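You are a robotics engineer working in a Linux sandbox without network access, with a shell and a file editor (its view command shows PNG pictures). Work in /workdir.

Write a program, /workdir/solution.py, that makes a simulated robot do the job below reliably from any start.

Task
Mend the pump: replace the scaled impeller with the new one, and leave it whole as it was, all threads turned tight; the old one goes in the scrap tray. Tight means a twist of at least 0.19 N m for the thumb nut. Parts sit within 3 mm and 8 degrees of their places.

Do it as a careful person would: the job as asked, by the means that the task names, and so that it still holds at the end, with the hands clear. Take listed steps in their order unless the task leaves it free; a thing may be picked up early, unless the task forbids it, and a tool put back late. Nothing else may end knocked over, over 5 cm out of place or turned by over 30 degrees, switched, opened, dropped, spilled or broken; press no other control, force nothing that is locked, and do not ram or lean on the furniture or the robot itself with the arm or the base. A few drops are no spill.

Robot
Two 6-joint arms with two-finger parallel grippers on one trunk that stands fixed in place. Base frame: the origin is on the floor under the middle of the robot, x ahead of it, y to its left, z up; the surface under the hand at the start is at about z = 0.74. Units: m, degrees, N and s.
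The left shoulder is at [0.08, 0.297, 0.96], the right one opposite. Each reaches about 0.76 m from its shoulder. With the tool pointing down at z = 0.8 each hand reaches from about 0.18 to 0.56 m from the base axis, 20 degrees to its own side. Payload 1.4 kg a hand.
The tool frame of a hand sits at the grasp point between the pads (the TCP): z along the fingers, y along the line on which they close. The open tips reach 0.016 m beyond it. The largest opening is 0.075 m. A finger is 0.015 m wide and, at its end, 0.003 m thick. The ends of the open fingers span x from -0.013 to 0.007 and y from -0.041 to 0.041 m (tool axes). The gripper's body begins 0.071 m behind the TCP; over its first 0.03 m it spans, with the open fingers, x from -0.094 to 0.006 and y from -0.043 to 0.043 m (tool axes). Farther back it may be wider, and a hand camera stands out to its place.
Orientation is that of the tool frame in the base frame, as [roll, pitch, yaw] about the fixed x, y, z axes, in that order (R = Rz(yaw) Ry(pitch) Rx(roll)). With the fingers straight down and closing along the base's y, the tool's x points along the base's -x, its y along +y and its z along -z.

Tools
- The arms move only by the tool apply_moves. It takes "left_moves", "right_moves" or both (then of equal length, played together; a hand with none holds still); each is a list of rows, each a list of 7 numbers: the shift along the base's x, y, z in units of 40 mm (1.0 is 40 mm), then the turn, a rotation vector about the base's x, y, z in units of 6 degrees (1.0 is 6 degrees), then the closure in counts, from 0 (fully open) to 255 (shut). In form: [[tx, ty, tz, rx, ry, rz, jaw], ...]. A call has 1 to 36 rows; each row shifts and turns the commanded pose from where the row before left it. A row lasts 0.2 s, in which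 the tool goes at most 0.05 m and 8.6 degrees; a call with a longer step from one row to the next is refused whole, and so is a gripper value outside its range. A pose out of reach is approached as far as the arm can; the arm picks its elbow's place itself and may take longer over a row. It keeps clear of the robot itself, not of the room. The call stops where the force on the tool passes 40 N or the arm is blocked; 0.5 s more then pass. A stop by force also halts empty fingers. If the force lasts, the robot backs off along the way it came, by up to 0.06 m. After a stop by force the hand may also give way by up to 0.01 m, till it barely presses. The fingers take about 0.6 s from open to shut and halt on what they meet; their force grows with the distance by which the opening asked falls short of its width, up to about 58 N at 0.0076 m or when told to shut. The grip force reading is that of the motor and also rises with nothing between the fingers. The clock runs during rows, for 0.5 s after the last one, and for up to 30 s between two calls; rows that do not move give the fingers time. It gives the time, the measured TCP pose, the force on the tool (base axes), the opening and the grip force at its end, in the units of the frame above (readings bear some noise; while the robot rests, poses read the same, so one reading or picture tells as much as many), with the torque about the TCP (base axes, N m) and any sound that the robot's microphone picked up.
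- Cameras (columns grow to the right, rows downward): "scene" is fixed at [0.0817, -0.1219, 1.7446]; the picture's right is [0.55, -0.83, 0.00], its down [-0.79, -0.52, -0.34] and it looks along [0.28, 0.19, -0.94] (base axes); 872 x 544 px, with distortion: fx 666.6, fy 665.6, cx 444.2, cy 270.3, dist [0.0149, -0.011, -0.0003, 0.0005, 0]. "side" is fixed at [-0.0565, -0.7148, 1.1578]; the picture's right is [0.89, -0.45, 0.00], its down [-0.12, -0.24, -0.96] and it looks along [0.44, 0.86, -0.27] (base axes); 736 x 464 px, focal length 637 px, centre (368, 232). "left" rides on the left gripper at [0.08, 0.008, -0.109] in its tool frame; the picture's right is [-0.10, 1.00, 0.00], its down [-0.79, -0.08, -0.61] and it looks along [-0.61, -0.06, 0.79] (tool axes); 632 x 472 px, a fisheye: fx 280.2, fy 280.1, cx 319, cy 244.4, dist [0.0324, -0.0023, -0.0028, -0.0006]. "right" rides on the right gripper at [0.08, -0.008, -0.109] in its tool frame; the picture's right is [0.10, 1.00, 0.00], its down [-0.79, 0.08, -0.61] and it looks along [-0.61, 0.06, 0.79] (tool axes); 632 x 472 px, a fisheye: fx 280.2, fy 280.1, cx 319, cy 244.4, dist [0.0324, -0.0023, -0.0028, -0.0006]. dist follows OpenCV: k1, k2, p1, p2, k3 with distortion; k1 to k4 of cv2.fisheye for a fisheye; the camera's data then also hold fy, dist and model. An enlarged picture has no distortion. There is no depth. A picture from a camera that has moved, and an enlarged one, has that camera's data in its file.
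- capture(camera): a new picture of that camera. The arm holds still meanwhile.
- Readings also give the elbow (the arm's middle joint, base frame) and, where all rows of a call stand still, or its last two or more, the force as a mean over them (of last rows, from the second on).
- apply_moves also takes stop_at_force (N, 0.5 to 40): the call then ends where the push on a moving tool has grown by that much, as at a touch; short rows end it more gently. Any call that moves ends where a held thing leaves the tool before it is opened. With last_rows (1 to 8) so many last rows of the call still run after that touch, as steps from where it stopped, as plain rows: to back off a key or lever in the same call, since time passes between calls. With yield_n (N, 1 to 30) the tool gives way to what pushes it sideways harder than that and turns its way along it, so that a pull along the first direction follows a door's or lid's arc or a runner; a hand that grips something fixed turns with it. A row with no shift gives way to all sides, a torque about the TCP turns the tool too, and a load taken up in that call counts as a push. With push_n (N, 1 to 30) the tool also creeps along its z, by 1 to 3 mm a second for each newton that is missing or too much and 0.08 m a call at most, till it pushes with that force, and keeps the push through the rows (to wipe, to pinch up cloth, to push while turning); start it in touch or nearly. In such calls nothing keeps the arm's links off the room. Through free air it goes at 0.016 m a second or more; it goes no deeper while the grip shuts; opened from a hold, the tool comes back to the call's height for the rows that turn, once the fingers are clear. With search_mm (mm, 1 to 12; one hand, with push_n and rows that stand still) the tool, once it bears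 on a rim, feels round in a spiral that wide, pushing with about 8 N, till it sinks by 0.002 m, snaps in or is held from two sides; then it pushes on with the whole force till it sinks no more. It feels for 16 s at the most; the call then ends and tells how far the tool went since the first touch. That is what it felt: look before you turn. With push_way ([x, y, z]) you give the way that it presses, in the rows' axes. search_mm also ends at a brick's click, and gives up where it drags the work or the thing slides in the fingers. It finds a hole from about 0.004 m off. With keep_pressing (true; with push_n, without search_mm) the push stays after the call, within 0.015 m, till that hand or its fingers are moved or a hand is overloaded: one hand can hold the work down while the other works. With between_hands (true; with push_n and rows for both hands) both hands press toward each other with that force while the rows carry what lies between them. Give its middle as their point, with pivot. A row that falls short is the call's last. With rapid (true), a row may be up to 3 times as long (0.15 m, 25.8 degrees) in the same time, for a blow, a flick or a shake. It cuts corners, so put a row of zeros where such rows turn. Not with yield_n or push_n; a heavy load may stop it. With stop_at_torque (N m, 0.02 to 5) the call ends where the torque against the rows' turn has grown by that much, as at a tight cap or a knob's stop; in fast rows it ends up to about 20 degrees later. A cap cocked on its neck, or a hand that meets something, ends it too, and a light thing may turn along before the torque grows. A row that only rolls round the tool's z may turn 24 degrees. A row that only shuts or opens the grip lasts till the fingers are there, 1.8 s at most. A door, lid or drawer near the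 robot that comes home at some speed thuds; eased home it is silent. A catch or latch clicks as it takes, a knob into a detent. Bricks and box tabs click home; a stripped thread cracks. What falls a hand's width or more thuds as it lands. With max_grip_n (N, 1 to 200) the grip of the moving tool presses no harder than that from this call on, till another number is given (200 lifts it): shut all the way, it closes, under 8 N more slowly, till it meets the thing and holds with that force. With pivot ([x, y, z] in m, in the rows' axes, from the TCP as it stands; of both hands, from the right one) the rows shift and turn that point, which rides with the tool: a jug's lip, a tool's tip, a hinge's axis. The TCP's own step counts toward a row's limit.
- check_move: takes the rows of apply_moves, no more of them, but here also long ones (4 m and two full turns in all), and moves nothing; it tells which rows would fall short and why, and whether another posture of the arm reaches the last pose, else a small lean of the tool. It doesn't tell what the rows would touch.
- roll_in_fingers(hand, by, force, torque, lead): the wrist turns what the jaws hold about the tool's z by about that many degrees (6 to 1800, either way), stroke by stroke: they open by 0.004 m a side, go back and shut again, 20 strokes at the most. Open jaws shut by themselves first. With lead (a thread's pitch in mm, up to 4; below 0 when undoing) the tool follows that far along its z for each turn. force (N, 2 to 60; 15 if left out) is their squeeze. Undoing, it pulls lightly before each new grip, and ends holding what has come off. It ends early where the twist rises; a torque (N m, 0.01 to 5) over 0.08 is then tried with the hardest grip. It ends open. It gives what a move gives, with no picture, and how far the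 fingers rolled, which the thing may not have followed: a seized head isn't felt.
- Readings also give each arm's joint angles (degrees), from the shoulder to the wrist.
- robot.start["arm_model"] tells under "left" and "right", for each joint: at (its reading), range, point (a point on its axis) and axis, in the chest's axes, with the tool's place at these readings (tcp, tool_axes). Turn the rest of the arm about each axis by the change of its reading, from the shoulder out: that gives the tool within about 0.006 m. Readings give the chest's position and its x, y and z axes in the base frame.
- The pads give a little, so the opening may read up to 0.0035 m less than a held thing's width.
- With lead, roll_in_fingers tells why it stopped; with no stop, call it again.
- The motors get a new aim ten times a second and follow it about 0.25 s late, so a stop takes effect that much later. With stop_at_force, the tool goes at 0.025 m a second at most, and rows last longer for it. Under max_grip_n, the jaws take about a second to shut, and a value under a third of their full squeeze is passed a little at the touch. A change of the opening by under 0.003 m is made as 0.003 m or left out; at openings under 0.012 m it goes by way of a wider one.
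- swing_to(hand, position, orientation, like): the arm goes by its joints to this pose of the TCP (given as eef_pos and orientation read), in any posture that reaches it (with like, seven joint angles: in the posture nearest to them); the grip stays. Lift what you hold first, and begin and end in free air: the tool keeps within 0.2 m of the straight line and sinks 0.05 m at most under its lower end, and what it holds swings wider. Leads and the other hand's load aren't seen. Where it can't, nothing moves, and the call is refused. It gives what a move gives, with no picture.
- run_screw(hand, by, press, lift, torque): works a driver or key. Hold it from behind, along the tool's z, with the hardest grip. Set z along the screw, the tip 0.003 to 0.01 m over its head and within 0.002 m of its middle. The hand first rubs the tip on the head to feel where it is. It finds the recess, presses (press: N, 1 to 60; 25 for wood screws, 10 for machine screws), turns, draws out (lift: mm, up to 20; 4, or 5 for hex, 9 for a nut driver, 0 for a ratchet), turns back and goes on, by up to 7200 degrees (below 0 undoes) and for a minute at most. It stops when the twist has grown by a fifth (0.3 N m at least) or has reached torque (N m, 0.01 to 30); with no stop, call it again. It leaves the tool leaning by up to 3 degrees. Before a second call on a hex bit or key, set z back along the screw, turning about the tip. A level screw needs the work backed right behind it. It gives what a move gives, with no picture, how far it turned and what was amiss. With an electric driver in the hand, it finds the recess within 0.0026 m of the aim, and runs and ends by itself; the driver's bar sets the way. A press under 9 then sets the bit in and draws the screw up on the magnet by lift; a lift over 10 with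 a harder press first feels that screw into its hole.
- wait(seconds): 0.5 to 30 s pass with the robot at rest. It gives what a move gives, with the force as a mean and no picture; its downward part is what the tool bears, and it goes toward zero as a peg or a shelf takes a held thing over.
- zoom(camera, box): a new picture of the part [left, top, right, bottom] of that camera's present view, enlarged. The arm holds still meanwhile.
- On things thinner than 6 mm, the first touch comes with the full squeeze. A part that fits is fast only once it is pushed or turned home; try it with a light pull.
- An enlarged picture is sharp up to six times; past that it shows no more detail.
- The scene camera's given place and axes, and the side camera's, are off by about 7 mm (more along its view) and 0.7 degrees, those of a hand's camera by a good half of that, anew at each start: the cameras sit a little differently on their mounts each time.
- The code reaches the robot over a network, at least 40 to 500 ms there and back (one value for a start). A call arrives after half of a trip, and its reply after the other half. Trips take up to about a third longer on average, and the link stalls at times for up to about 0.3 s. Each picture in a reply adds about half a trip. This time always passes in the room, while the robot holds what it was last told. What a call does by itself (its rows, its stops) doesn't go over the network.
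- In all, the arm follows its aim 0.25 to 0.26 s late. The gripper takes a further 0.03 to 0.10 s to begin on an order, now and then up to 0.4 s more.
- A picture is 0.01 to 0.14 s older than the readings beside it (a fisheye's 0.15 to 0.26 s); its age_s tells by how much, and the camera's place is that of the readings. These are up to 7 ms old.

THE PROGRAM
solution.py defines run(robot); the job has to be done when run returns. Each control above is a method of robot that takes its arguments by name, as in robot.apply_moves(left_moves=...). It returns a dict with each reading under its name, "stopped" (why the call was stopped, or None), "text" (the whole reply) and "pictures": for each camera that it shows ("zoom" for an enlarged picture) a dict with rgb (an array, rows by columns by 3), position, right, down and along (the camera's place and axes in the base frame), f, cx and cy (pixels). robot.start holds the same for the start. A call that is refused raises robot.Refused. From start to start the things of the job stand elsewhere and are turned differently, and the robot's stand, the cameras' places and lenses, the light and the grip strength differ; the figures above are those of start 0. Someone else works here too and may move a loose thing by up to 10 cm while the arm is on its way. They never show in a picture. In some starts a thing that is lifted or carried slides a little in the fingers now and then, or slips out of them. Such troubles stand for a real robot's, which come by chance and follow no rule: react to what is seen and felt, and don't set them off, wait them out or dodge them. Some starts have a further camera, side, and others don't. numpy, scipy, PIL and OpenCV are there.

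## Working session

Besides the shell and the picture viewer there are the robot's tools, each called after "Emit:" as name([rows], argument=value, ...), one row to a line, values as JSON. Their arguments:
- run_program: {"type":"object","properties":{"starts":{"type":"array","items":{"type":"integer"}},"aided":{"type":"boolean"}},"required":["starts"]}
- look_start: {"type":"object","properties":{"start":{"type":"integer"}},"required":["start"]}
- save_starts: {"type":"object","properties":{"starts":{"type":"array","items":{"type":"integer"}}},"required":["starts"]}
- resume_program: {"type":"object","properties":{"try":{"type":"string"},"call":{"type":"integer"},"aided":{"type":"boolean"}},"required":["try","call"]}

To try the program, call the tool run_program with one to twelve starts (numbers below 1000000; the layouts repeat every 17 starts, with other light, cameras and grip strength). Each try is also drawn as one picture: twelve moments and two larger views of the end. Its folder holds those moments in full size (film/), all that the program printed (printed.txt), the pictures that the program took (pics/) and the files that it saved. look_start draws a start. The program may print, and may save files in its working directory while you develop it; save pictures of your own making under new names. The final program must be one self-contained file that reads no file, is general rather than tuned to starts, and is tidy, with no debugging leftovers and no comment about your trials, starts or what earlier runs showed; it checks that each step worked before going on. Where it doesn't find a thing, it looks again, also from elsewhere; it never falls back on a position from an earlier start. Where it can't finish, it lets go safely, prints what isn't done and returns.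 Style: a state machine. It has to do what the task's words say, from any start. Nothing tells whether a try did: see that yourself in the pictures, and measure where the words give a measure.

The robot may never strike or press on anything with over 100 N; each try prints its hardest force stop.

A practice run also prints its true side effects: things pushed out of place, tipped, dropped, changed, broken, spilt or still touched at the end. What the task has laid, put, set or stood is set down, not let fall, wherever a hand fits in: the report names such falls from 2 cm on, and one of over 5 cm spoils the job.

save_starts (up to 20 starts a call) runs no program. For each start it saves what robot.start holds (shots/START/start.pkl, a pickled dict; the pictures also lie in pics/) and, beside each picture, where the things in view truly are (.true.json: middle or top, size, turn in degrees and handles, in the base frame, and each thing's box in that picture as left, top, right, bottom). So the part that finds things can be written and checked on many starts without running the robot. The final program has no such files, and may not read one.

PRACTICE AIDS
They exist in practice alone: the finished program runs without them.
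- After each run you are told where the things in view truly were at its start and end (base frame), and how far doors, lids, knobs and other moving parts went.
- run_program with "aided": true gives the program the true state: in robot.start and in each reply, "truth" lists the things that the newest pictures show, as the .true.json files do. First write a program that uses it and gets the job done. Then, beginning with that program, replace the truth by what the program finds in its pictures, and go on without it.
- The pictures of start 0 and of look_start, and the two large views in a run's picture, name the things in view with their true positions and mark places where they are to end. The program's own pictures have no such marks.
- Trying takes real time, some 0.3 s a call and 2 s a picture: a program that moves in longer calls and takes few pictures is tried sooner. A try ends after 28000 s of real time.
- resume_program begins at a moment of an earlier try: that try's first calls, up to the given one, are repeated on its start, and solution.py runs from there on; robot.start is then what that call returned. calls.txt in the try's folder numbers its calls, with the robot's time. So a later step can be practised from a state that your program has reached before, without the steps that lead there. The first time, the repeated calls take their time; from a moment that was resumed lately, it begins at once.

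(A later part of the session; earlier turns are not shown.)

```bash
cd /workdir; cat src/g_hand.py
```

```text
# ---------------------------------------------------------------- cameras and hands

BENCH_POINTS = grid((0.39, 0, BENCH_HEIGHT), (0.17, 0.4), 0.012)
PUMP_TOP = 142 * MM
HOVER = 45 * MM
RUNNING_GRIP, FULL_GRIP = 40, 200                       # N
SNUG, TIGHT, WELL_TIGHT = 0.1, 0.22, 0.29               # N m beyond the wrist's friction


class Camera:
    """A camera of the robot. Its frame is given in the pump's frame."""

    def __init__(self, robot, name):
        self.robot, self.name = robot, name
        self.picture = robot.start["pictures"][name]
        self.frame = camera_pose(self.picture)
        self.bench = View(self.picture, self.frame).bench_colour(BENCH_POINTS)

    def view(self, picture):
        return View(picture, self.frame, self.bench)

    def overview(self):
        return self.view(self.robot.capture(camera=self.name)["pictures"][self.name])

    def look(self, centre, radius):
        box = View(self.picture, self.frame).box_round(centre, radius)
        return self.view(self.robot.zoom(camera=self.name, box=box)["pictures"]["zoom"])

    def body(self):
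        return []


class HandCamera(Camera):
    def __init__(self, hand):
        self.hand = hand
        super().__init__(hand.robot, hand.name)
        self.stated_mount = self.mount

    @property
    def frame(self):
        return self.hand.tool @ self.mount

    @frame.setter
    def frame(self, frame):
        self.mount = inverse(self.hand.chain.forward(self.hand.motors)[0]) @ frame

    def view(self, picture):
        """The arm may have crept on since its last reading; the picture's data tell where to."""
        hand = self.hand
        motors = solve(hand.chain.forward, camera_pose(picture) @ inverse(self.stated_mount), hand.motors)
        if motors is not None:
            hand.motors = motors
            hand.put_link(hand.link)
        return super().view(picture)

    def body(self):
        hand = self.hand
        return gripper(hand.tool, hand.width) + ([(hand.part.solids, hand.carried)] if hand.part else [])

    def find_mount(self):
        """Learns from the outline of the fingers, open and nearly shut, how the camera sits on the hand."""
        views, widths = [], []
        for width in (WIDEST, 22 * MM):
            self.hand.set_jaw(width)
            view = self.look(apply(self.hand.tool, (-0.008, 0, -0.002)), 50 * MM)
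            views.append(View(view.picture, self.mount, self.bench))
            widths.append(self.hand.width)
        fit = locate_fingers(views, widths)
        if fit.score > 0.6:
            self.mount = inverse(fit.frame) @ self.mount
        return fit.score > 0.6


class Hand(Arm):
    """An arm with its gripper and camera, and what they can do with a part."""

    def __init__(self, robot, name, world):
        super().__init__(robot, name)
        self.world, self.side = world, 1 if name == "left" else -1
        self.camera = HandCamera(self)
        self.part = self.hold = self.grip = None
        self.parked = self.calibrated = False
        self.drift, self.idle_twists = np.zeros(3), [0.1]

    @property
    def carried(self):
        return self.tool @ self.hold

    # ------------------------------------------------------------ getting about

    def station(self, x, y, z, yaw, pitch):
        """A tool pose that is given in the base frame for the left hand, and mirrored for the right."""
        tip = np.array([x, self.side * y, BENCH_HEIGHT + z])
        return self.calibration.base @ hand_pose(tip, self.side * yaw * DEG, pitch * DEG)

    def raised(self, tool, hanging=0.0):
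        """The pose, high enough to pass over the pump with a part that hangs so far below the fingertips."""
        bench = apply(self.calibration.base, Z * BENCH_HEIGHT)[2]
        return shifted(tool, Z * max(0, bench + PUMP_TOP + 20 * MM + hanging - tip_of(tool)[2]))

    def ascent(self, here, top):
        """A path straight up. Where the arm's reach demands it, the hand turns to an easier pose on the way."""
        tip = tip_of(top)
        easy = difference(hand_pose(tip, self.bearing(tip), 40 * DEG), top)[3:]
        for share in (0, 0.25, 0.5, 0.75, 1):
            end = nudged(top @ pose(TIP), np.r_[0, 0, 0, share * easy]) @ pose(-TIP)
            if share == 1 or self.reach(end, self.aim) is not None:
                return self.route(between(here, end, 35 * MM))

    def go(self, tool, width=None):
        """Goes up, across and down to a pose."""
        here, hanging = self.tool, 5 * MM
        if self.part:
            hanging = tip_of(here)[2] - apply(self.carried, self.part.shape.corners)[:, 2].min()
        path = self.ascent(here, self.raised(here, hanging))
        over = self.raised(tool, hanging)
        arrival = self.reach(over)
        if arrival is None:
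            raise Trouble("a pose is out of reach")
        path += self.crossing(path[-1], arrival)
        if norm(over[:3, 3] - tool[:3, 3]) > MM:
            path += self.route(between(over, tool, 30 * MM), arrival)
        self.jaw, self.parked = self.jaw if width is None else jaw_for(width), False
        self.follow(path)

    def park(self):
        if not self.parked:
            self.go(self.station(0.25, 0.5, 0.24, 45, 10))
            self.parked = True

    def awkwardness(self, tool):
        """A quick lower bound of strain."""
        tip = tip_of(tool)
        return (((pitch_of(tool) - 15 * DEG) / (20 * DEG)) ** 2
                + (wrap(facing(tool) - self.bearing(tip)) / (70 * DEG)) ** 2
                + (max(0, norm((tip - self.shoulder)[:2]) - 0.44) / 0.07) ** 2)

    def strain(self, tool, part, grip, floor=MM):
        """How hard it is to bring the open fingers down to a pose; infinite where it cannot be done."""
        angles = self.reach(tool)
        over = None if angles is None else self.reach(self.raised(tool, grip.height), angles)
        if over is None:
            return np.inf
        fingers, body = apply(tool, finger_points(grip.opening)), apply(tool, BODY_POINTS)
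        bodies = self.world.bodies([part])
        clear = min(min(gaps(bodies, fingers + Z * rise).min(), gaps(bodies, body + Z * rise).min() - 8 * MM)
                    for rise in (0, 25 * MM, 50 * MM))
        if clear < MM or fingers[:, 2].min() < floor or body[:, 2].min() < 12 * MM:
            return np.inf
        points = np.vstack([fingers, body])
        clutter = (self.world.bench.look_up(self.world.bench.height, points) - points[:, 2]).max()
        return (self.awkwardness(tool) + (max(0, 45 * DEG - min(angles[2], over[2])) / (12 * DEG)) ** 2
                + (max(0, 8 * MM - clear) / (3 * MM)) ** 2 + max(0, clutter) / (4 * MM))

    def best_goal(self, part, grip, hold, goals, limit=np.inf):
        """Of (penalty, frame) goals for a part that is held so, the cheapest one under limit, and its cost."""
        best, reverse = None, inverse(hold)
        for bound, penalty, goal in sorted(((penalty + self.awkwardness(goal @ reverse), penalty, goal)
                                            for penalty, goal in goals), key=lambda option: option[0])[:40]:
            if bound >= limit:
                break
            cost = penalty + self.strain(goal @ reverse, part, grip, -6 * MM)
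            if cost < limit:
                best, limit = goal, cost
        return best, limit

    # ------------------------------------------------------------ seeing

    def try_sight(self):
        """Learns from a picture of the pump where the hand truly is."""
        solids, riders = self.world.landmark()
        doubt, play = self.calibration.doubt(self.angles)
        view = self.camera.look(Z * 80 * MM, 85 * MM + np.sqrt(np.trace(doubt[:3, :3])))
        for widening in (3, 15):
            fit = locate(view, solids, np.eye(4), widening * doubt, self.camera.body(), self.tool[:3, 3], riders)
            if fit.score > 0.65 and fit.points > 120:
                tool = inverse(fit.frame) @ self.tool
                miss = difference(tool, self.calibration.model(self.angles, self.slack)[0])
                self.put_link(self.link + PLAY * play @ np.linalg.solve(doubt, miss))
                self.calibration.learn(self.angles, self.slack, tool, fit.information)
                return True
        return False

    def sight(self):
        if not (self.try_sight() or self.try_sight()):
            raise Trouble(f"the {self.name} camera does not make out the pump")

    def calibrate(self):
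        """Finds the camera's seat on the hand, and sights the pump from several sides."""
        for x, y, yaw in ((0.30, 0.14, -70), (0.30, 0.22, -50), (0.33, 0.05, -90)):
            self.go(self.station(x, y, 0.17, yaw, 10))
            if self.camera.find_mount():
                break
        bearing, sightings = self.bearing(np.zeros(3)), 0
        for distance, yaw, height in ((70, -20, 200), (50, 40, 190), (40, -50, 180), (90, 0, 220), (60, 20, 230)):
            way = turn(Z * (bearing + self.side * yaw * DEG / 2)) @ X
            tool = hand_pose((Z * height - way * distance) * MM, bearing + self.side * yaw * DEG, 20 * DEG)
            if sightings < 3 and self.reach(tool) is not None:
                self.go(tool, 60 * MM)
                sightings += self.try_sight()
        if sightings < 2:
            raise Trouble(f"the {self.name} camera does not make out the pump")
        self.calibrated = True

    def spot(self, part):
        """Looks for a part where it is thought to be, and then all round there."""
        view = self.camera.look(part.middle, part.shape.radius + 18 * MM)
        others = self.world.bodies([part]) + self.camera.body()
        if part.mounted:
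            spread = np.r_[1 * MM, 1 * MM, 2 * MM, 1 * DEG, 1 * DEG, 2 * DEG]
            guesses = [part.frame] + heights_on_seat(part)
        else:
            tilt = 0.7 * DEG if lean(part.frame) < 3 * DEG else 5 * DEG
            spread, guesses = np.r_[4 * MM, 4 * MM, 2 * MM, tilt, tilt, 5 * DEG], [part.frame]
        fit = Fit(None)
        for guess in guesses:
            if fit.score < SURE:
                fit = max(fit, refine(view, part, guess, spread, others), key=MERIT)
        if fit.score < SURE and not (part.mounted and fit.score > FITS) and part.shape.grips:
            fit = max(fit, identify(view, part, part.frame[:3, 3], 16 * MM, self.world, self.camera.body(), 3), key=MERIT)
        if fit.score < part.shape.fits:
            part.frame = None
            raise Trouble(f"the {part.name} is not where it was")
        part.frame = part.last_seen = fit.frame

    def check_hold(self):
        """Measures how the part sits in the fingers."""
        part = self.part
        view = self.camera.look(apply(self.carried, Z * part.shape.height / 2), part.shape.radius + 18 * MM)
        fingers, spread = gripper(self.tool, self.width), np.repeat([1.5 * MM, 2 * DEG], 3)
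        fit = refine(view, part, self.carried, spread, fingers)
        if fit.score < SURE:
            fit = max(fit, refine(view, part, self.carried, 5 * spread, fingers), key=MERIT)
        if fit.score < 0.6:
            raise Trouble(f"the {part.name} cannot be made out in the fingers")
        self.hold = inverse(self.tool) @ fit.frame

    def is_bare(self, goal):
        """Whether the bench under a goal looks free. What is in the way goes into the bench's map."""
        radius = self.part.shape.radius + 10 * MM
        view = self.camera.look(goal[:3, 3], radius + 10 * MM)
        points = grid(goal[:3, 3] * (1, 1, 0), radius, 3 * MM)
        points = points[norm(points[:, :2] - goal[:2, 3]) < radius]
        bodies = self.camera.body() + self.world.bodies()
        hidden = [np.isfinite(cast(bodies, view.eye, unit(points + shift - view.eye))[0])
                  for shift in np.c_[around(4) * 6 * MM, np.zeros(4)]]
        pixels = view.project(points)
        taken = (~np.any(hidden, axis=0) & view.contains(pixels)
                 & (sample(view.share("white") + view.share("brass") + view.share("red"), pixels) > 0.6))
        if taken.sum() >= 8:
            self.world.bench.block(points[taken])
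        return taken.sum() < 8

    # ------------------------------------------------------------ handling

    def holds(self, grip):
        return abs(self.width + 1.2 * MM - grip.width) < 3.5 * MM

    def take_hold(self, part, grip):
        """Notes that the shut fingers have the part, which they have centred between them."""
        self.hold = inverse(self.tool) @ part.frame
        self.hold[1, 3] -= apply(self.hold, Z * grip.height)[1]
        self.part, self.grip, part.holder = part, grip, self

    def let_go(self):
        """Opens the fingers, notes where the part is left, and gives that part."""
        part = self.part
        part.frame = part.last_seen = self.carried
        self.part = part.holder = None
        self.set_jaw(self.grip.opening)
        return part

    def look_back(self, part):
        """Rises from a part and checks how it was left."""
        self.follow(self.ascent(self.tool, shifted(self.tool, Z * HOVER)))
        if part.mounted:
            self.sight()
        self.spot(part)

    def pick(self, part, grip, tool):
        """Closes the fingers on a part. Gives False if it lies otherwise than was planned for."""
        planned = part.frame
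        self.go(shifted(tool, Z * HOVER), grip.opening)
        if part.mounted:
            self.sight()
        self.spot(part)
        change = difference(part.frame, planned)
        change[5] *= bool(grip.turn_by) or lean(planned) > 10 * DEG
        if norm(change[:3]) > 8 * MM or norm(change[3:]) > 12 * DEG:
            return False
        tool = min(grip.tools(part.frame), key=lambda option: norm(difference(option, tool)[3:]))
        self.move(shifted(tool, Z * 12 * MM))
        for _ in range(3):
            self.move(tool)
            miss = tip_of(tool) - tip_of(self.tool)
            if norm(miss) < 2 * MM:
                break
        self.set_jaw(0, max_grip_n=FULL_GRIP)
        if not self.holds(grip):
            part.frame = None
            raise Trouble(f"the fingers did not close on the {part.name}")
        self.take_hold(part, grip)
        return True

    def carry(self, frame, free=True, step=25 * MM):
        self.move(frame @ inverse(self.hold), free, step)

    def set_down(self, goal):
        """Lowers the part until it stops following the arm, and lets go."""
        self.carry(shifted(goal, Z * 8 * MM))
        for depth in (3 * MM, 6 * MM, 9 * MM):
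            self.carry(shifted(goal, -Z * depth), free=False, step=5 * MM)
            if self.carried[2, 3] > goal[2, 3] - depth + 2 * MM:
                break
        self.look_back(self.let_go())

    def comes_along(self):
        """Tells by a light pull whether the part in the fingers is free."""
        start = self.tool
        self.move(shifted(start, Z * 12 * MM), free=False, step=6 * MM)
        return self.tool[2, 3] > start[2, 3] + 6.5 * MM

    def pull_off(self):
        """Draws the part off its shaft with a straight and growing pull."""
        start = tip_of(self.tool)[2]
        for force in range(10, 38, 3):
            self.send([self.aim + self.bias + self.lead_for(force, 0.9)] * 2)
            if tip_of(self.tool)[2] > start + 27 * MM:
                self.aim = self.angles.copy()
                return
        self.send([self.aim + self.bias])
        raise Trouble("the impeller does not come off its shaft")

    def press(self, goal, force):
        """Pushes the part straight down toward its goal, and eases off again."""
        self.aim = self.route([goal @ inverse(self.hold)])[0]
        shares = [0.2, 0.4, 0.6, 0.7, 0.8, 0.9, 1, 1, 1, 0.7, 0.4, 0.1, 0]
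        self.send([self.aim + self.bias + self.lead_for(-force * share, 0.4) for share in shares])
        self.way = np.zeros(6)

    def insert(self, goal):
        """Brings the part onto its stud or shaft."""
        part = self.part
        mouth = shifted(goal, Z * (part.entry - goal[2, 3]))
        for _ in range(4):
            self.carry(shifted(mouth, Z * 18 * MM))
            self.carry(shifted(mouth, Z * 8 * MM))
            self.sight()
            self.check_hold()
            miss = difference(self.carried, mouth)
            if norm(miss[:2]) < 6 * MM and miss[2] < 16 * MM and lean(self.carried) < 3 * DEG and self.steer_down(mouth):
                return
        raise Trouble(f"the {part.name} does not go on")

    def steer_down(self, mouth):
        """Lowers the part by sight. If it lands on the end of the stud or shaft, it is slid on to the hole."""
        part = self.part
        lever = STUD_Y * MM if part is self.world.housing else 5 * MM * bool(part.shape.period)
        leads = iter((0.8, 0.4, 0.4))
        for _ in range(9):
            lowering = self.align(self.hold[:3, 3], mouth[:3, 3], facing(mouth @ inverse(self.hold)), lever)
            height = self.carried[2, 3] - part.entry
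            step = lowering * (1 - 2 * MM / height) if height > 4 * MM else max(lowering, 0) + next(leads, 0) * DEG
            self.send([self.ordered + np.eye(6)[1] * step])
            self.aim = self.angles.copy()
            self.sight()
            if part.is_on(self.carried):
                return True
        return False

    # ------------------------------------------------------------ thumb nuts

    def sweep(self, nut, pitch):
        """The widest range of yaws through which the hand can turn a nut."""
        grip, bearing = nut.shape.grips[0], self.bearing(nut.seat[:3, 3])
        ends = []
        for way in (-1, 1):
            angles, end = None, bearing
            for yaw in bearing + way * np.arange(0, 86, 8.5) * DEG:
                angles = self.reach(grip.tool(nut.frame, yaw, pitch), angles)
                if angles is None or angles[2] < 22 * DEG:
                    break
                end = yaw
            ends.append(end)
        return ends

    def on_nut(self, nut, yaw, pitch, rise=0.0):
        """The tool's pose for turning a nut."""
        return nut.shape.grips[0].tool(pose(np.r_[nut.seat[:2, 3], nut.frame[2, 3] + rise]), yaw, pitch)

    def arc(self, nut, pitch, end, step, rise=0.0):
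        """Orders that swing the hand about a nut's stud to the yaw end."""
        start = facing(self.tool)
        count = int(abs(end - start) / step) + 1
        return self.orders_for(self.route([
            shifted(self.on_nut(nut, start + share * (end - start), pitch, rise * share), self.drift)
            for share in np.arange(1, count + 1) / count]))

    def swing(self, nut, pitch, yaw):
        """Opens the fingers and swings them round a nut. What they miss it by is allowed for from then on."""
        self.jaw, start = jaw_for(nut.shape.grips[0].opening), facing(self.tool)
        self.send([self.ordered] + self.arc(nut, pitch, yaw, 20 * DEG), rapid=True)
        if abs(yaw - start) > 15 * DEG:
            self.idle_twists.append(abs(self.twist))
        target = self.on_nut(nut, yaw, pitch)
        miss = tip_of(target) - tip_of(self.tool)
        self.drift = np.clip(self.drift + 0.6 * miss, -6 * MM, 6 * MM)
        if norm(miss) > 3 * MM:
            self.move(shifted(target, self.drift), free=False)

    def grip_nut(self, nut, orders, **options):
        """Shuts the fingers on a nut and turns it along the orders."""
        self.jaw, start = jaw_for(0), facing(self.tool)
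        self.send([self.ordered] + orders, **options)
        if not self.holds(nut.shape.grips[0]):
            nut.frame = None
            raise Trouble("the fingers did not keep hold of the thumb nut")
        height = nut.frame[2, 3] + (facing(self.tool) - start) / (2 * np.pi) * THREAD_PITCH
        nut.frame = shifted(nut.frame, Z * (np.clip(height, nut.seat[2, 3], NUT_ON_THREAD) - nut.frame[2, 3]))

    def stroke(self, nut, pitch, first, last, push=0.0, **options):
        """Swings to the yaw first, grips the nut and turns it to the yaw last."""
        self.swing(nut, pitch, first)
        orders = self.arc(nut, pitch, last, 17 * DEG, (last - first) / (2 * np.pi) * THREAD_PITCH)
        self.grip_nut(nut, [order + self.lead_for(-push) for order in orders], rapid=True, **options)

    def approach_nut(self, nut, pitch, yaw):
        self.go(self.on_nut(nut, yaw, pitch, 25 * MM), nut.shape.grips[0].opening)
        self.sight()
        self.spot(nut)
        if not nut.mounted:
            raise Trouble("the thumb nut is not on its stud")
        self.move(self.on_nut(nut, yaw, pitch))
        self.drift = np.zeros(3)

    def unscrew(self, nut, pitch, low, high):
        """Turns a nut up its thread until a light pull takes it along."""
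        self.approach_nut(nut, pitch, (low + high) / 2)
        for count in range(1, int(12 * 2 * np.pi / (high - low))):
            self.stroke(nut, pitch, low, high, max_grip_n=FULL_GRIP)
            if nut.frame[2, 3] > NUT_ON_THREAD - 1.5 * MM:
                self.take_hold(nut, nut.shape.grips[0])
                if self.comes_along():
                    return
                self.part = nut.holder = None
            if count % 5 == 0:
                self.spot(nut)
        raise Trouble("the thumb nut does not come off")

    @property
    def net_twist(self):
        return self.twist - np.median(self.idle_twists)

    def wring(self, nut, pitch, yaw):
        """Turns a nut on in small steps for as long as it resists. Tells whether it has got tight."""
        self.swing(nut, pitch, yaw + 20 * DEG)
        for count in range(1, 11):
            self.grip_nut(nut, self.arc(nut, pitch, yaw + (20 - 5 * count) * DEG, 8 * DEG), max_grip_n=FULL_GRIP)
            if self.net_twist > WELL_TIGHT or (count >= 3 and self.net_twist < SNUG / 2):
                break
        return self.net_twist > TIGHT

    def screw_down(self, nut, pitch, low, high):
        """Turns a nut down its thread until it is tight."""
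        middle = (low + high) / 2
        self.approach_nut(nut, pitch, middle)
        resists = nut.seated
        for count in range(1, int(12 * 2 * np.pi / (high - low))):
            if resists and self.wring(nut, pitch, middle):
                self.swing(nut, pitch, facing(self.tool))
                return self.look_back(nut)
            push = 3 * (nut.frame[2, 3] > NUT_ON_THREAD - 1.2 * MM)
            self.stroke(nut, pitch, high, low, push, max_grip_n=RUNNING_GRIP, stop_at_torque=SNUG)
            resists = self.reply["stopped"] or self.net_twist > SNUG
            if count % 5 == 0:
                self.spot(nut)
        raise Trouble("the thumb nut does not get tight")
```

```bash
cd /workdir; cat src/f_world.py src/e_arm.py
```

```text
# ---------------------------------------------------------------- what is known of the bench

BENCH_HEIGHT = 0.74
FITS, SURE = 0.7, 0.82      # the share of a model's edges that a picture must show
NUT_ON_THREAD = 122.2 * MM  # the highest that a nut sits on its stud
THREAD_PITCH = 1.0 * MM


class Grip:
    """A place on a part's axis where the fingers take it, given in millimetres."""

    def __init__(self, height, width, depth, opening, turn_by=0.0):
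        self.height, self.width, self.depth, self.opening = np.array([height, width, depth, opening]) * MM
        self.turn_by = turn_by

    def tool(self, frame, yaw, pitch):
        return hand_pose(apply(frame, Z * self.height), yaw, pitch) @ pose(Z * self.depth)

    def tools(self, frame):
        """The tool poses that take a part which lies so. The fingers close level and across its axis."""
        if lean(frame) < 10 * DEG or lean(frame) > 170 * DEG:
            yaws = heading(frame) + self.turn_by + np.arange(0, 360, 90 if self.turn_by else 15) * DEG
        else:
            yaws = np.arctan2(frame[1, 2], frame[0, 2]) + np.array([0, np.pi])
        pitches = np.arange(5, 46, 5) if lean(frame) < 10 * DEG else np.arange(-40, 56, 5)
        return [self.tool(frame, yaw, pitch) for yaw in yaws for pitch in pitches * DEG]


class Shape:
    """A kind of part. It looks the same after a turn by period; a round one has period 0."""

    def __init__(self, solids, period, balance=0.0, grips=(), fits=FITS):
        self.solids, self.period, self.grips, self.fits = solids, period, grips, fits
        self.corners = np.vstack([solid.corners for solid in solids])
        self.radius, self.height = norm(self.corners[:, :2]).max(), self.corners[:, 2].max()
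        self.balance = Z * balance * MM
        self.rests = resting_poses(solids, self.balance, period)[:13] if grips else [np.eye(4)]

    def turns(self, rest, tolerance):
        """A resting pose in so many yaws that the outline is never off by more than tolerance."""
        return turns_of(rest, self.period if abs(rest[2, 2]) > 0.99 else 2 * np.pi, 2 * tolerance / self.radius)


NUT = Shape(nut(), 0, 9.3, [Grip(10.3, 25.9, 4.8, 38)])
HOUSING = Shape(housing(), 2 * np.pi, 25, [Grip(50, 30, 9, 44)])
IMPELLER_GRIPS = [Grip(20, 17, 3.5, 30, 45 * DEG)]
OLD_IMPELLER = Shape(impeller("brown"), 90 * DEG, 8, IMPELLER_GRIPS)
NEW_IMPELLER = Shape(impeller("white"), 90 * DEG, 8, IMPELLER_GRIPS)


class Part:
    """A thing that can move. Its frame is None while its whereabouts are not known.

    It meets its stud or shaft with its underside at the height entry, and is at home on seat.
    """

    def __init__(self, name, shape, seat=None, entry=0.0, parking=(0, 0), fitted=False):
        self.name, self.shape, self.solids = name, shape, shape.solids
        self.seat = None if seat is None else pose(np.multiply(seat, MM))
        self.entry, self.parking = entry * MM, np.r_[parking, 0] * MM
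        self.frame = self.seat if fitted else None
        self.last_seen = self.frame
        self.holder = None

    @property
    def middle(self):
        return apply(self.frame, Z * self.shape.height / 2)

    def is_on(self, frame):
        """Whether the part would be on its stud or shaft if it lay so."""
        offset = difference(frame, self.seat)
        return (norm(offset[:2]) < 7 * MM and -5 * MM < offset[2] and frame[2, 3] < self.entry - 1.6 * MM
                and lean(frame) < 10 * DEG and (not self.shape.period or abs(self.yaw_miss(frame)) < 10 * DEG))

    def yaw_miss(self, frame):
        return wrap(heading(frame), self.shape.period)

    @property
    def mounted(self):
        return self.frame is not None and self.seat is not None and not self.holder and self.is_on(self.frame)

    @property
    def seated(self):
        return self.mounted and self.frame[2, 3] < self.seat[2, 3] + 1.5 * MM


class BenchMap:
    """Where the bench is bare, and how high the things on it that are not known may be."""

    STEP, HALF = 5 * MM, np.array([0.40, 0.60])

    def __init__(self, view, bodies):
        places = grid((0, 0, 0), self.HALF, self.STEP)
        self.corner = places[0]
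        size = tuple(self.cells(places[-1]) + 1)
        pixels = view.project(places)
        wood = (sample(view.share("wood") + view.share("brown"), pixels) > 0.5).reshape(size)
        known = np.isfinite(cast(bodies, view.eye, unit(places - view.eye))[0]).reshape(size)
        bare = wood & ~known & view.contains(pixels).reshape(size)
        known = cv2.dilate(known.astype(np.uint8), np.ones((5, 5), np.uint8)) > 0
        strange = cv2.morphologyEx((~wood & ~known).astype(np.uint8), cv2.MORPH_CLOSE, np.ones((7, 7), np.uint8))
        self.room = cv2.distanceTransform(bare.astype(np.uint8), cv2.DIST_L2, 5) * self.STEP
        self.height = np.minimum(cv2.distanceTransform(strange, cv2.DIST_L2, 5) * self.STEP * 2.5, 0.3)

    def cells(self, points):
        return np.round((points - self.corner)[..., :2] / self.STEP).astype(int)

    def look_up(self, layer, points):
        return layer[tuple(np.clip(self.cells(points), 0, np.array(layer.shape) - 1).T)]

    def block(self, points):
        """Notes that these points are not bare."""
        places = grid((0, 0, 0), self.HALF, self.STEP)
        self.room = np.minimum(self.room, cKDTree(points).query(places)[0].reshape(self.room.shape))


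class World:
    """The pump's parts, the tray and the bench, in the pump's frame."""

    def __init__(self):
        self.nuts = [Part("thumb nut", NUT, (0, STUD_Y * side, DECK + POST), STUD_TOP, (-120, 115 * side), True)
                     for side in (1, -1)]
        self.housing = Part("housing", HOUSING, (0, 0, DECK), STUD_TOP, (-180, 0), True)
        self.old = Part("scaled impeller", OLD_IMPELLER, (0, 0, SEAT), SHAFT_TOP, (-130, 50), True)
        self.new = Part("new impeller", NEW_IMPELLER, (0, 0, SEAT), SHAFT_TOP, (-130, -50))
        self.tray = Part("scrap tray", Shape(TRAY, 90 * DEG, fits=0.55))
        self.parts = [self.tray, self.housing, *self.nuts, self.old, self.new]
        self.bench = None

    def bodies(self, without=()):
        return [(STAND, np.eye(4))] + self.loose_bodies(without)

    def loose_bodies(self, without=()):
        return [(part.solids, part.frame) for part in self.parts
                if part.frame is not None and not part.holder and part not in without]

    def landmark(self):
        """The solids that stand fast, and the bodies that may hide them."""
        if self.housing.seated:
            return COVERED_STAND, self.loose_bodies([self.housing])
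        return STAND, self.loose_bodies()

    def surface(self, places, part):
        """The places, raised onto the highest thing that stands there."""
        above = 100 * Z
        rays = unit(places * (1, 1, 0) - above)
        depth = cast([(STAND[:3], np.eye(4))] + self.loose_bodies([part]), above, rays)[0]
        return np.c_[places[:, :2], np.maximum(above[2] + depth * rays[:, 2], 0)]

    def hides_another(self, part, points, eye):
        """Whether a part at each of these points would cover a small part, for which it might be mistaken."""
        small = [*self.nuts, self.old, self.new]
        others = self.loose_bodies([part, self.tray, self.housing] if part in small else self.parts)
        return np.isfinite(cast(others, eye, unit(points - eye))[0])

    def spots(self, part, count=5):
        """Bare places on the bench that are far enough from everything, the handiest first."""
        places = grid(part.parking, (0.15, 0.30), 15 * MM)
        room = self.bench.look_up(self.bench.room, places) - part.shape.radius
        distance = np.minimum(*(gaps(self.bodies([part]), places + Z * z) for z in (2 * MM, 20 * MM)))
        crowding = np.maximum(0, 20 * MM - room) + np.maximum(0, 50 * MM + part.shape.radius - distance)
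        cost = norm(places - part.parking) + 8 * crowding
        order = [k for k in np.argsort(cost) if room[k] > 5 * MM and distance[k] > part.shape.radius + 15 * MM]
        return [frame[:3, 3] for frame in apart([pose(places[k]) for k in order[:200]], 40 * MM)[:count]]

    @property
    def scrapped(self):
        if self.old.frame is None or self.tray.frame is None or self.old.holder:
            return False
        inside = apply(inverse(self.tray.frame), self.old.middle)
        return np.abs(inside[:2]).max() < 36 * MM and inside[2] < 30 * MM


def identify(view, part, centre, radius, world, hidden_by=(), rests=None):
    """The best fit of a part that lies about centre, in any of its first so many resting poses."""
    others = world.bodies([part]) + list(hidden_by)
    step = max(2 * MM, radius / 16)
    places = world.surface(grid(centre, radius, step), part)
    tilt = 4 * DEG if part.shape.grips else 0.5 * DEG
    spread = np.r_[4 * MM, 4 * MM, 2 * MM, tilt, tilt, 10 * DEG]
    best = Fit(None)
    if part.seat is not None and norm((centre - part.seat[:3, 3])[:2]) < radius + 10 * MM:
        best = max((refine(view, part, guess, spread / 3, others) for guess in heights_on_seat(part)), key=MERIT)
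    for rest in part.shape.rests[:rests]:
        if best.score > SURE:
            break
        poses = part.shape.turns(rest, step + 0.08 * part.shape.radius)
        guesses = search(view, part.solids, poses, places - rest[:3, 3] * (1, 1, 0), step, others)[:3]
        fits = [refine(view, part, guess, spread, others) for guess in guesses]
        best = max([best] + [fit for fit in fits if not world.hides_another(
            part, apply(fit.frame, [part.shape.balance]), view.eye)[0]], key=MERIT)
    return best


def heights_on_seat(part):
    return [shifted(part.seat, Z * rise) for rise in np.arange(0, part.entry - part.seat[2, 3], 3 * MM)[:5]]


def refine(view, part, guess, spread, others):
    """Fits a part near a guess. A fit that rests on few edges counts for less."""
    pivot = apply(guess, Z * part.shape.height / 2)
    fit = locate(view, part.solids, guess, spread, others, pivot)
    if part.shape.period == 90 * DEG and fit.score > 0.35:
        turned = best_turn(view, part.solids, fit.frame, others, part.shape.period)
        fit = max(fit, locate(view, part.solids, turned, spread, others, pivot, close=True), key=MERIT)
    in_full = model_edges(view, part.solids, fit.frame, (), 1).trust.sum()
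    share = min(1, fit.points / max(0.45 * in_full, 15))
    fit.score, fit.merit = fit.score * share, fit.merit * share
    return fit

# ---------------------------------------------------------------- the arms

JOINTS = [0, 1, 3, 4, 5, 6]
FINGERS_DOWN = np.diag([-1.0, 1.0, -1.0])
LINK_MASSES = np.array([1.4, 1.0, 0.45, 0.4, 0.7])
FRICTION = np.array([0.40, 0.70, 0.35, 0.25, 0.50, 0.50]) * DEG    # how far a joint trails its order
STIFFNESS = np.array([80.0, 80.0, 80.0, 10.0, 10.0, 10.0])         # N m per radian
PLAY = 0.15 * DEG                                                  # backlash of the first joint
STRAIGHT_ELBOW = 14 * DEG
BENT_ARM = np.array([45, 75, 55, 90]) * DEG

# What the readings get wrong: the base's pose, the joints' zeros, their sag per N m,
# the tool's pose, and the true size of the first joint's backlash.
ERROR_MEAN = np.r_[np.zeros(12), np.array([0, 0.02, 0.05, 0.25, 0.35, 0]) * DEG, np.zeros(7)]
ERROR_SPREAD = np.r_[
    np.array([15, 15, 4]) * MM, np.array([0.5, 0.5, 1.0]) * DEG,
    np.array([0.6, 0.8, 0.8, 3.0, 1.5, 3.0]) * DEG,
    np.array([0.01, 0.03, 0.08, 0.15, 0.2, 0.01]) * DEG,
    np.full(3, 0.5 * MM), np.full(3, 0.25 * DEG), 0.05 * DEG]
ERROR_LEFT_OVER = np.r_[np.full(3, 0.4 * MM), np.full(3, 0.1 * DEG)]


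def hand_pose(tip, yaw, pitch):
    """The tool's pose with its fingertips at tip, leaning back by pitch and facing along yaw."""
    axes = turn(Z * yaw) @ turn(-Y * pitch) @ FINGERS_DOWN
    return pose(tip - axes @ TIP, axes)


def tip_of(tool):
    return apply(tool, TIP)


def facing(tool):
    return np.arctan2(-tool[0, 1], tool[1, 1])


def pitch_of(tool):
    return np.arctan2(-tool[2, 0], -tool[2, 2])


def between(start, end, step=25 * MM, angle=6.5 * DEG):
    """Evenly spaced tool poses that take the fingertips straight from start to end."""
    change = difference(end @ pose(TIP), start @ pose(TIP))
    count = int(max(1, np.ceil(norm(change[:3]) / step), np.ceil(norm(change[3:]) / angle)))
    return [nudged(start @ pose(TIP), change * k / count) @ pose(-TIP) for k in range(1, count + 1)]


def read_pose(reply, hand):
    axes = Rotation.from_euler("xyz", reply[f"{hand}_orientation"], degrees=True).as_matrix()
    return pose(reply[f"{hand}_eef_pos"], axes)


def solve(forward, target, angles):
    """Joint angles near the given ones for which forward gives the target, or None."""
    for _ in range(30):
        tool, jacobian = forward(angles)
        miss = difference(target, tool)
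        if np.abs(miss).max() < 2e-5:
            return angles
        step = np.linalg.solve(jacobian.T @ jacobian + 1e-6 * np.eye(6), jacobian.T @ miss)
        angles = angles + step * min(1, 0.4 / np.abs(step).max())
    return None


class Chain:
    """An arm's geometry as the robot states it, in the base frame."""

    def __init__(self, start, hand):
        model = start["arm_model"][hand]
        chest = pose(start["chest position"], np.transpose(start["chest axes"]))
        self.zero = np.radians(model["at"])[JOINTS]
        self.limits = np.radians(model["range"])[JOINTS]
        self.limits[2, 0] = STRAIGHT_ELBOW
        self.points = apply(chest, model["point"])[JOINTS]
        self.axes = unit(np.array(model["axis"])[JOINTS]) @ chest[:3, :3].T
        self.tool = chest @ pose(model["tcp"], Rotation.from_matrix(np.transpose(model["tool_axes"])).as_matrix())

    def joints(self, angles):
        """The tool's pose, and a point on each joint's axis and that axis."""
        axes, origin = np.eye(3), np.zeros(3)
        points, directions = np.empty((6, 3)), np.empty((6, 3))
        for k in range(6):
            points[k], directions[k] = axes @ self.points[k] + origin, axes @ self.axes[k]
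            axes = axes @ turn(self.axes[k] * (angles[k] - self.zero[k]))
            origin = points[k] - axes @ self.points[k]
        return pose(origin, axes) @ self.tool, points, directions

    def forward(self, angles):
        tool, points, directions = self.joints(angles)
        return tool, np.vstack([np.cross(directions, tool[:3, 3] - points).T, directions.T])

    def weight_torques(self, angles):
        tool, points, directions = self.joints(angles)
        centres = np.array([points[1:3].mean(axis=0), points[2:4].mean(axis=0), points[3], points[4],
                            apply(tool, (-0.045, 0, -0.11))])
        carried = np.triu(np.ones((6, 5)), -1) * LINK_MASSES
        levers = carried @ centres - carried.sum(axis=1)[:, None] * points
        return (directions * np.cross(levers, -9.81 * Z)).sum(axis=1)

    def room(self, angles):
        """How far the nearest joint is from its end."""
        return min((angles - self.limits[:, 0]).min(), (self.limits[:, 1] - angles).min())


class Calibration:
    """Where the tool truly is in the pump's frame, learnt from the hand camera's sightings."""

    def __init__(self, chain):
        self.chain, self.base = chain, np.eye(4)
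        self.errors, self.covariance = ERROR_MEAN.copy(), np.diag(ERROR_SPREAD ** 2)
        self.sightings = []
        self.latest = None

    def model(self, angles, slack=0.0):
        """The tool's pose, its Jacobian, and its slopes with respect to the errors."""
        errors, torques = self.errors, self.chain.weight_torques(angles)
        true = angles + errors[6:12] + errors[12:18] * torques + np.eye(6)[0] * errors[24] * slack
        tool, jacobian = self.chain.forward(true)
        base = nudged(np.eye(4), errors[:6]) @ self.base
        tool = base @ tool @ nudged(np.eye(4), errors[18:24])
        jacobian = np.kron(np.eye(2), base[:3, :3]) @ jacobian
        by_base = np.eye(6)
        by_base[:3, 3:] = np.cross(np.eye(3), tool[:3, 3]).T
        slopes = np.hstack([by_base, jacobian, jacobian * torques,
                            np.kron(np.eye(2), tool[:3, :3]), jacobian[:, :1] * slack])
        return tool, jacobian, slopes

    def forward(self, angles, slack=0.0):
        """The model, corrected near the latest sighting by what that one left unexplained."""
        tool, jacobian, _ = self.model(angles, slack)
        if self.latest is not None:
            seen_at, left_over = self.latest
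            tool = nudged(tool, left_over * np.exp(-0.5 * (norm(angles - seen_at) / (15 * DEG)) ** 2))
        return tool, jacobian

    def doubt(self, angles):
        """The covariance of the tool's pose, and the tool's motion when the first link takes up its backlash."""
        _, jacobian, slopes = self.model(angles)
        play = jacobian[:, 0] * PLAY
        return slopes @ self.covariance @ slopes.T + np.diag((2 * ERROR_LEFT_OVER) ** 2) + np.outer(play, play), play

    def learn(self, angles, slack, tool, information):
        play = self.doubt(angles)[1] / 2
        noise = np.linalg.inv(information + np.eye(6)) + np.diag(ERROR_LEFT_OVER ** 2) + np.outer(play, play)
        fresh = [s for s in self.sightings if norm(s[0] - angles) > 2 * DEG]
        self.sightings = fresh[-39:] + [(angles, slack, tool, np.linalg.inv(noise))]
        for _ in range(3):
            normal = np.diag(1 / ERROR_SPREAD ** 2)
            pull = normal @ (ERROR_MEAN - self.errors)
            for seen_at, seen_slack, seen, weight in self.sightings:
                expected, _, slopes = self.model(seen_at, seen_slack)
                miss = difference(seen, expected)
                weight = weight / (1 + miss @ weight @ miss / 60) if len(self.sightings) > 3 else weight
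                normal, pull = normal + slopes.T @ weight @ slopes, pull + slopes.T @ weight @ miss
            self.errors = self.errors + np.linalg.solve(normal, pull)
        self.covariance = np.linalg.inv(normal)
        trusted = np.linalg.solve(information + np.diag(1 / (2 * ERROR_LEFT_OVER) ** 2), information)
        self.latest = angles, trusted @ difference(tool, self.model(angles, slack)[0])


class Trouble(Exception):
    """A step did not go as planned."""


class Arm:
    """Moves one arm in the pump's frame, allowing for its friction and its false readings."""

    def __init__(self, robot, name):
        start = robot.start
        self.robot, self.name = robot, name
        self.chain = Chain(start, name)
        self.calibration = Calibration(self.chain)
        self.link = np.radians(start[f"{name}_joint angles"][0])
        self.read(start)
        self.rest()
        self.bias, self.jaw = np.zeros(6), 0.0

    def read(self, reply):
        """Takes the joint angles from a reply, made finer by the pose that it gives."""
        self.reply, self.width = reply, reply[f"{self.name}_width"]
        coarse = np.radians(reply[f"{self.name}_joint angles"])[JOINTS]
        tool, jacobian = self.chain.forward(coarse)
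        weighted = jacobian.T / np.repeat([0.06 * MM, 0.04 * DEG], 3) ** 2
        self.motors = coarse + np.linalg.solve(weighted @ jacobian + np.eye(6) / (0.04 * DEG) ** 2,
                                               weighted @ difference(read_pose(reply, self.name), tool))
        self.put_link(self.link)

    def put_link(self, angle):
        """Notes where the first link stands within its joint's backlash."""
        self.link = np.clip(angle, self.motors[0] - PLAY, self.motors[0] + PLAY)
        self.slack = (self.link - self.motors[0]) / PLAY
        self.angles = np.r_[self.link, self.motors[1:]]

    def rest(self):
        """Notes that the robot's order is the pose that it reads, as it is after a stop."""
        self.order = read_pose(self.reply, self.name)
        self.ordered, self.aim, self.way = self.motors.copy(), self.angles.copy(), np.zeros(6)

    @property
    def tool(self):
        return self.calibration.forward(self.angles, self.slack)[0]

    @property
    def twist(self):
        return self.reply[f"{self.name}_wrist_torque"][2]

    @property
    def shoulder(self):
        return apply(self.calibration.base, self.chain.points[0])

    def bearing(self, point):
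        """The direction from the shoulder to a point."""
        return np.arctan2(*(point - self.shoulder)[1::-1])

    def reach(self, tool, near=None):
        """Joint angles for a tool pose, or None if it is out of reach."""
        if near is None:
            bearing = self.bearing(tip_of(tool))
            near = np.r_[heading(self.calibration.base) - bearing, BENT_ARM, wrap(facing(tool) - bearing)]
        angles = solve(self.calibration.forward, tool, near)
        return angles if angles is not None and self.chain.room(angles) > 2 * DEG else None

    def route(self, tools, start=None):
        angles, path = self.aim if start is None else start, []
        for tool in tools:
            angles = self.reach(tool, angles)
            if angles is None:
                raise Trouble("a pose is out of reach")
            path.append(angles)
        return path

    def crossing(self, start, end):
        """A path between two postures on which the fingertips go straight."""
        first, last = (tip_of(self.calibration.forward(angles)[0]) for angles in (start, end))
        count = int(max(norm(last - first) / (40 * MM), np.abs(end - start).max() / (8 * DEG))) + 1
        path = []
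        for share in np.arange(1, count + 1) / count:
            angles = start + share * (end - start)
            tool = self.calibration.forward(angles)[0]
            straight = self.reach(shifted(tool, first + share * (last - first) - tip_of(tool)), angles)
            path.append(angles if straight is None else straight)
        return path

    def send(self, orders, jaws=None, **options):
        """Plays joint orders as rows of tool steps. Only a stop that was asked for is no trouble."""
        rows = []
        for angles, jaw in zip(orders, jaws or [self.jaw] * len(orders)):
            end = self.chain.forward(angles)[0]
            step = difference(end, self.order)
            size = max(norm(step[:3]) / 0.048, norm(step[3:]) / (8.4 * DEG))
            count = int(size / (3 if options.get("rapid") else 1)) + 1
            rows += [[*map(float, step / count / np.repeat([0.04, 6 * DEG], 3)), float(jaw)]] * count
            self.order, self.ordered, self.jaw = end, angles, jaw
        for first in range(0, len(rows), 36):
            self.read(self.robot.apply_moves(**{f"{self.name}_moves": rows[first:first + 36]}, **options))
            if self.reply["stopped"]:
                self.rest()
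                if "stop_at_torque" in options:
                    return
                raise Trouble(self.reply["stopped"])

    def orders_for(self, path):
        """Orders that lead each joint along the path, ahead of it by its friction."""
        orders = []
        for angles in path:
            moves = np.abs(angles - self.aim) > 0.04 * DEG
            self.way = np.where(moves, np.sign(angles - self.aim), self.way)
            self.aim = np.where(moves, angles, self.aim)
            self.link = self.aim[0] if moves[0] else self.link
            orders.append(self.aim + self.bias + self.way * FRICTION)
        return orders

    def follow(self, path, free=True):
        """Passes through postures. In free air, what is left over teaches the joints' bias."""
        start = self.angles
        self.send(self.orders_for(path))
        if free:
            self.bias = self.bias + 0.5 * (np.abs(self.angles - start) > 1 * DEG) * (self.aim - self.angles)

    def move(self, tool, free=True, step=25 * MM):
        self.follow(self.route(between(self.tool, tool, step)), free)

    def lead_for(self, force, guided=0.0):
        """How far the joints' orders must lead for the fingertips to bear upward with this force.

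        guided is the share of the soft arm's sideways swerve that is left to a shaft or stud to hold back.
        """
        tool, jacobian = self.calibration.forward(self.aim)
        slopes = jacobian[:3] + np.cross(jacobian[3:].T, tip_of(tool) - tool[:3, 3]).T
        straight = np.linalg.solve(slopes / STIFFNESS @ slopes.T, Z)
        return slopes.T @ (guided * straight / straight[2] + (1 - guided) * Z) * force / STIFFNESS

    def align(self, point, place, yaw, lever=0.0, within=0.3 * MM):
        """Turns the wrist until lowering the shoulder joint will bring a point of the tool to its place.

        The tool's yaw counts as an error at the given lever. Gives the shoulder joint's share.
        """
        for _ in range(7):
            tool, jacobian = self.calibration.forward(self.angles, self.slack)
            now = apply(tool, point)
            slopes = np.vstack([jacobian[:3] + np.cross(jacobian[3:].T, now - tool[:3, 3]).T, jacobian[5]])
            yaw_miss = wrap(yaw - facing(tool))
            used = [1, 3, 4, 5] if abs(yaw_miss) * lever > 1.5 * within else [1, 3, 4]
            left = np.zeros(6)
            left[used] = np.linalg.solve(slopes[:len(used), used], np.r_[place - now, yaw_miss][:len(used)])
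            misses = np.abs(left) * np.r_[0, 0, 0, norm(slopes[:3, 3:5].T), lever]
            moves, way = misses > within, np.sign(left)
            if norm(misses) < 1.3 * within or not moves.any() or now[2] < place[2] - 2 * MM:
                break
            step = left + way * np.where(way == self.way, 0, 1.3 * FRICTION)
            self.way, self.aim = np.where(moves, way, self.way), np.where(moves, self.angles + left, self.aim)
            self.send([self.ordered + moves * step])
        return left[1]

    def set_jaw(self, width, **options):
        self.send([self.ordered], [jaw_for(width)], **options)


def jaw_for(width):
    return float(np.clip(255 * (1 - width / WIDEST), 0, 255))
```

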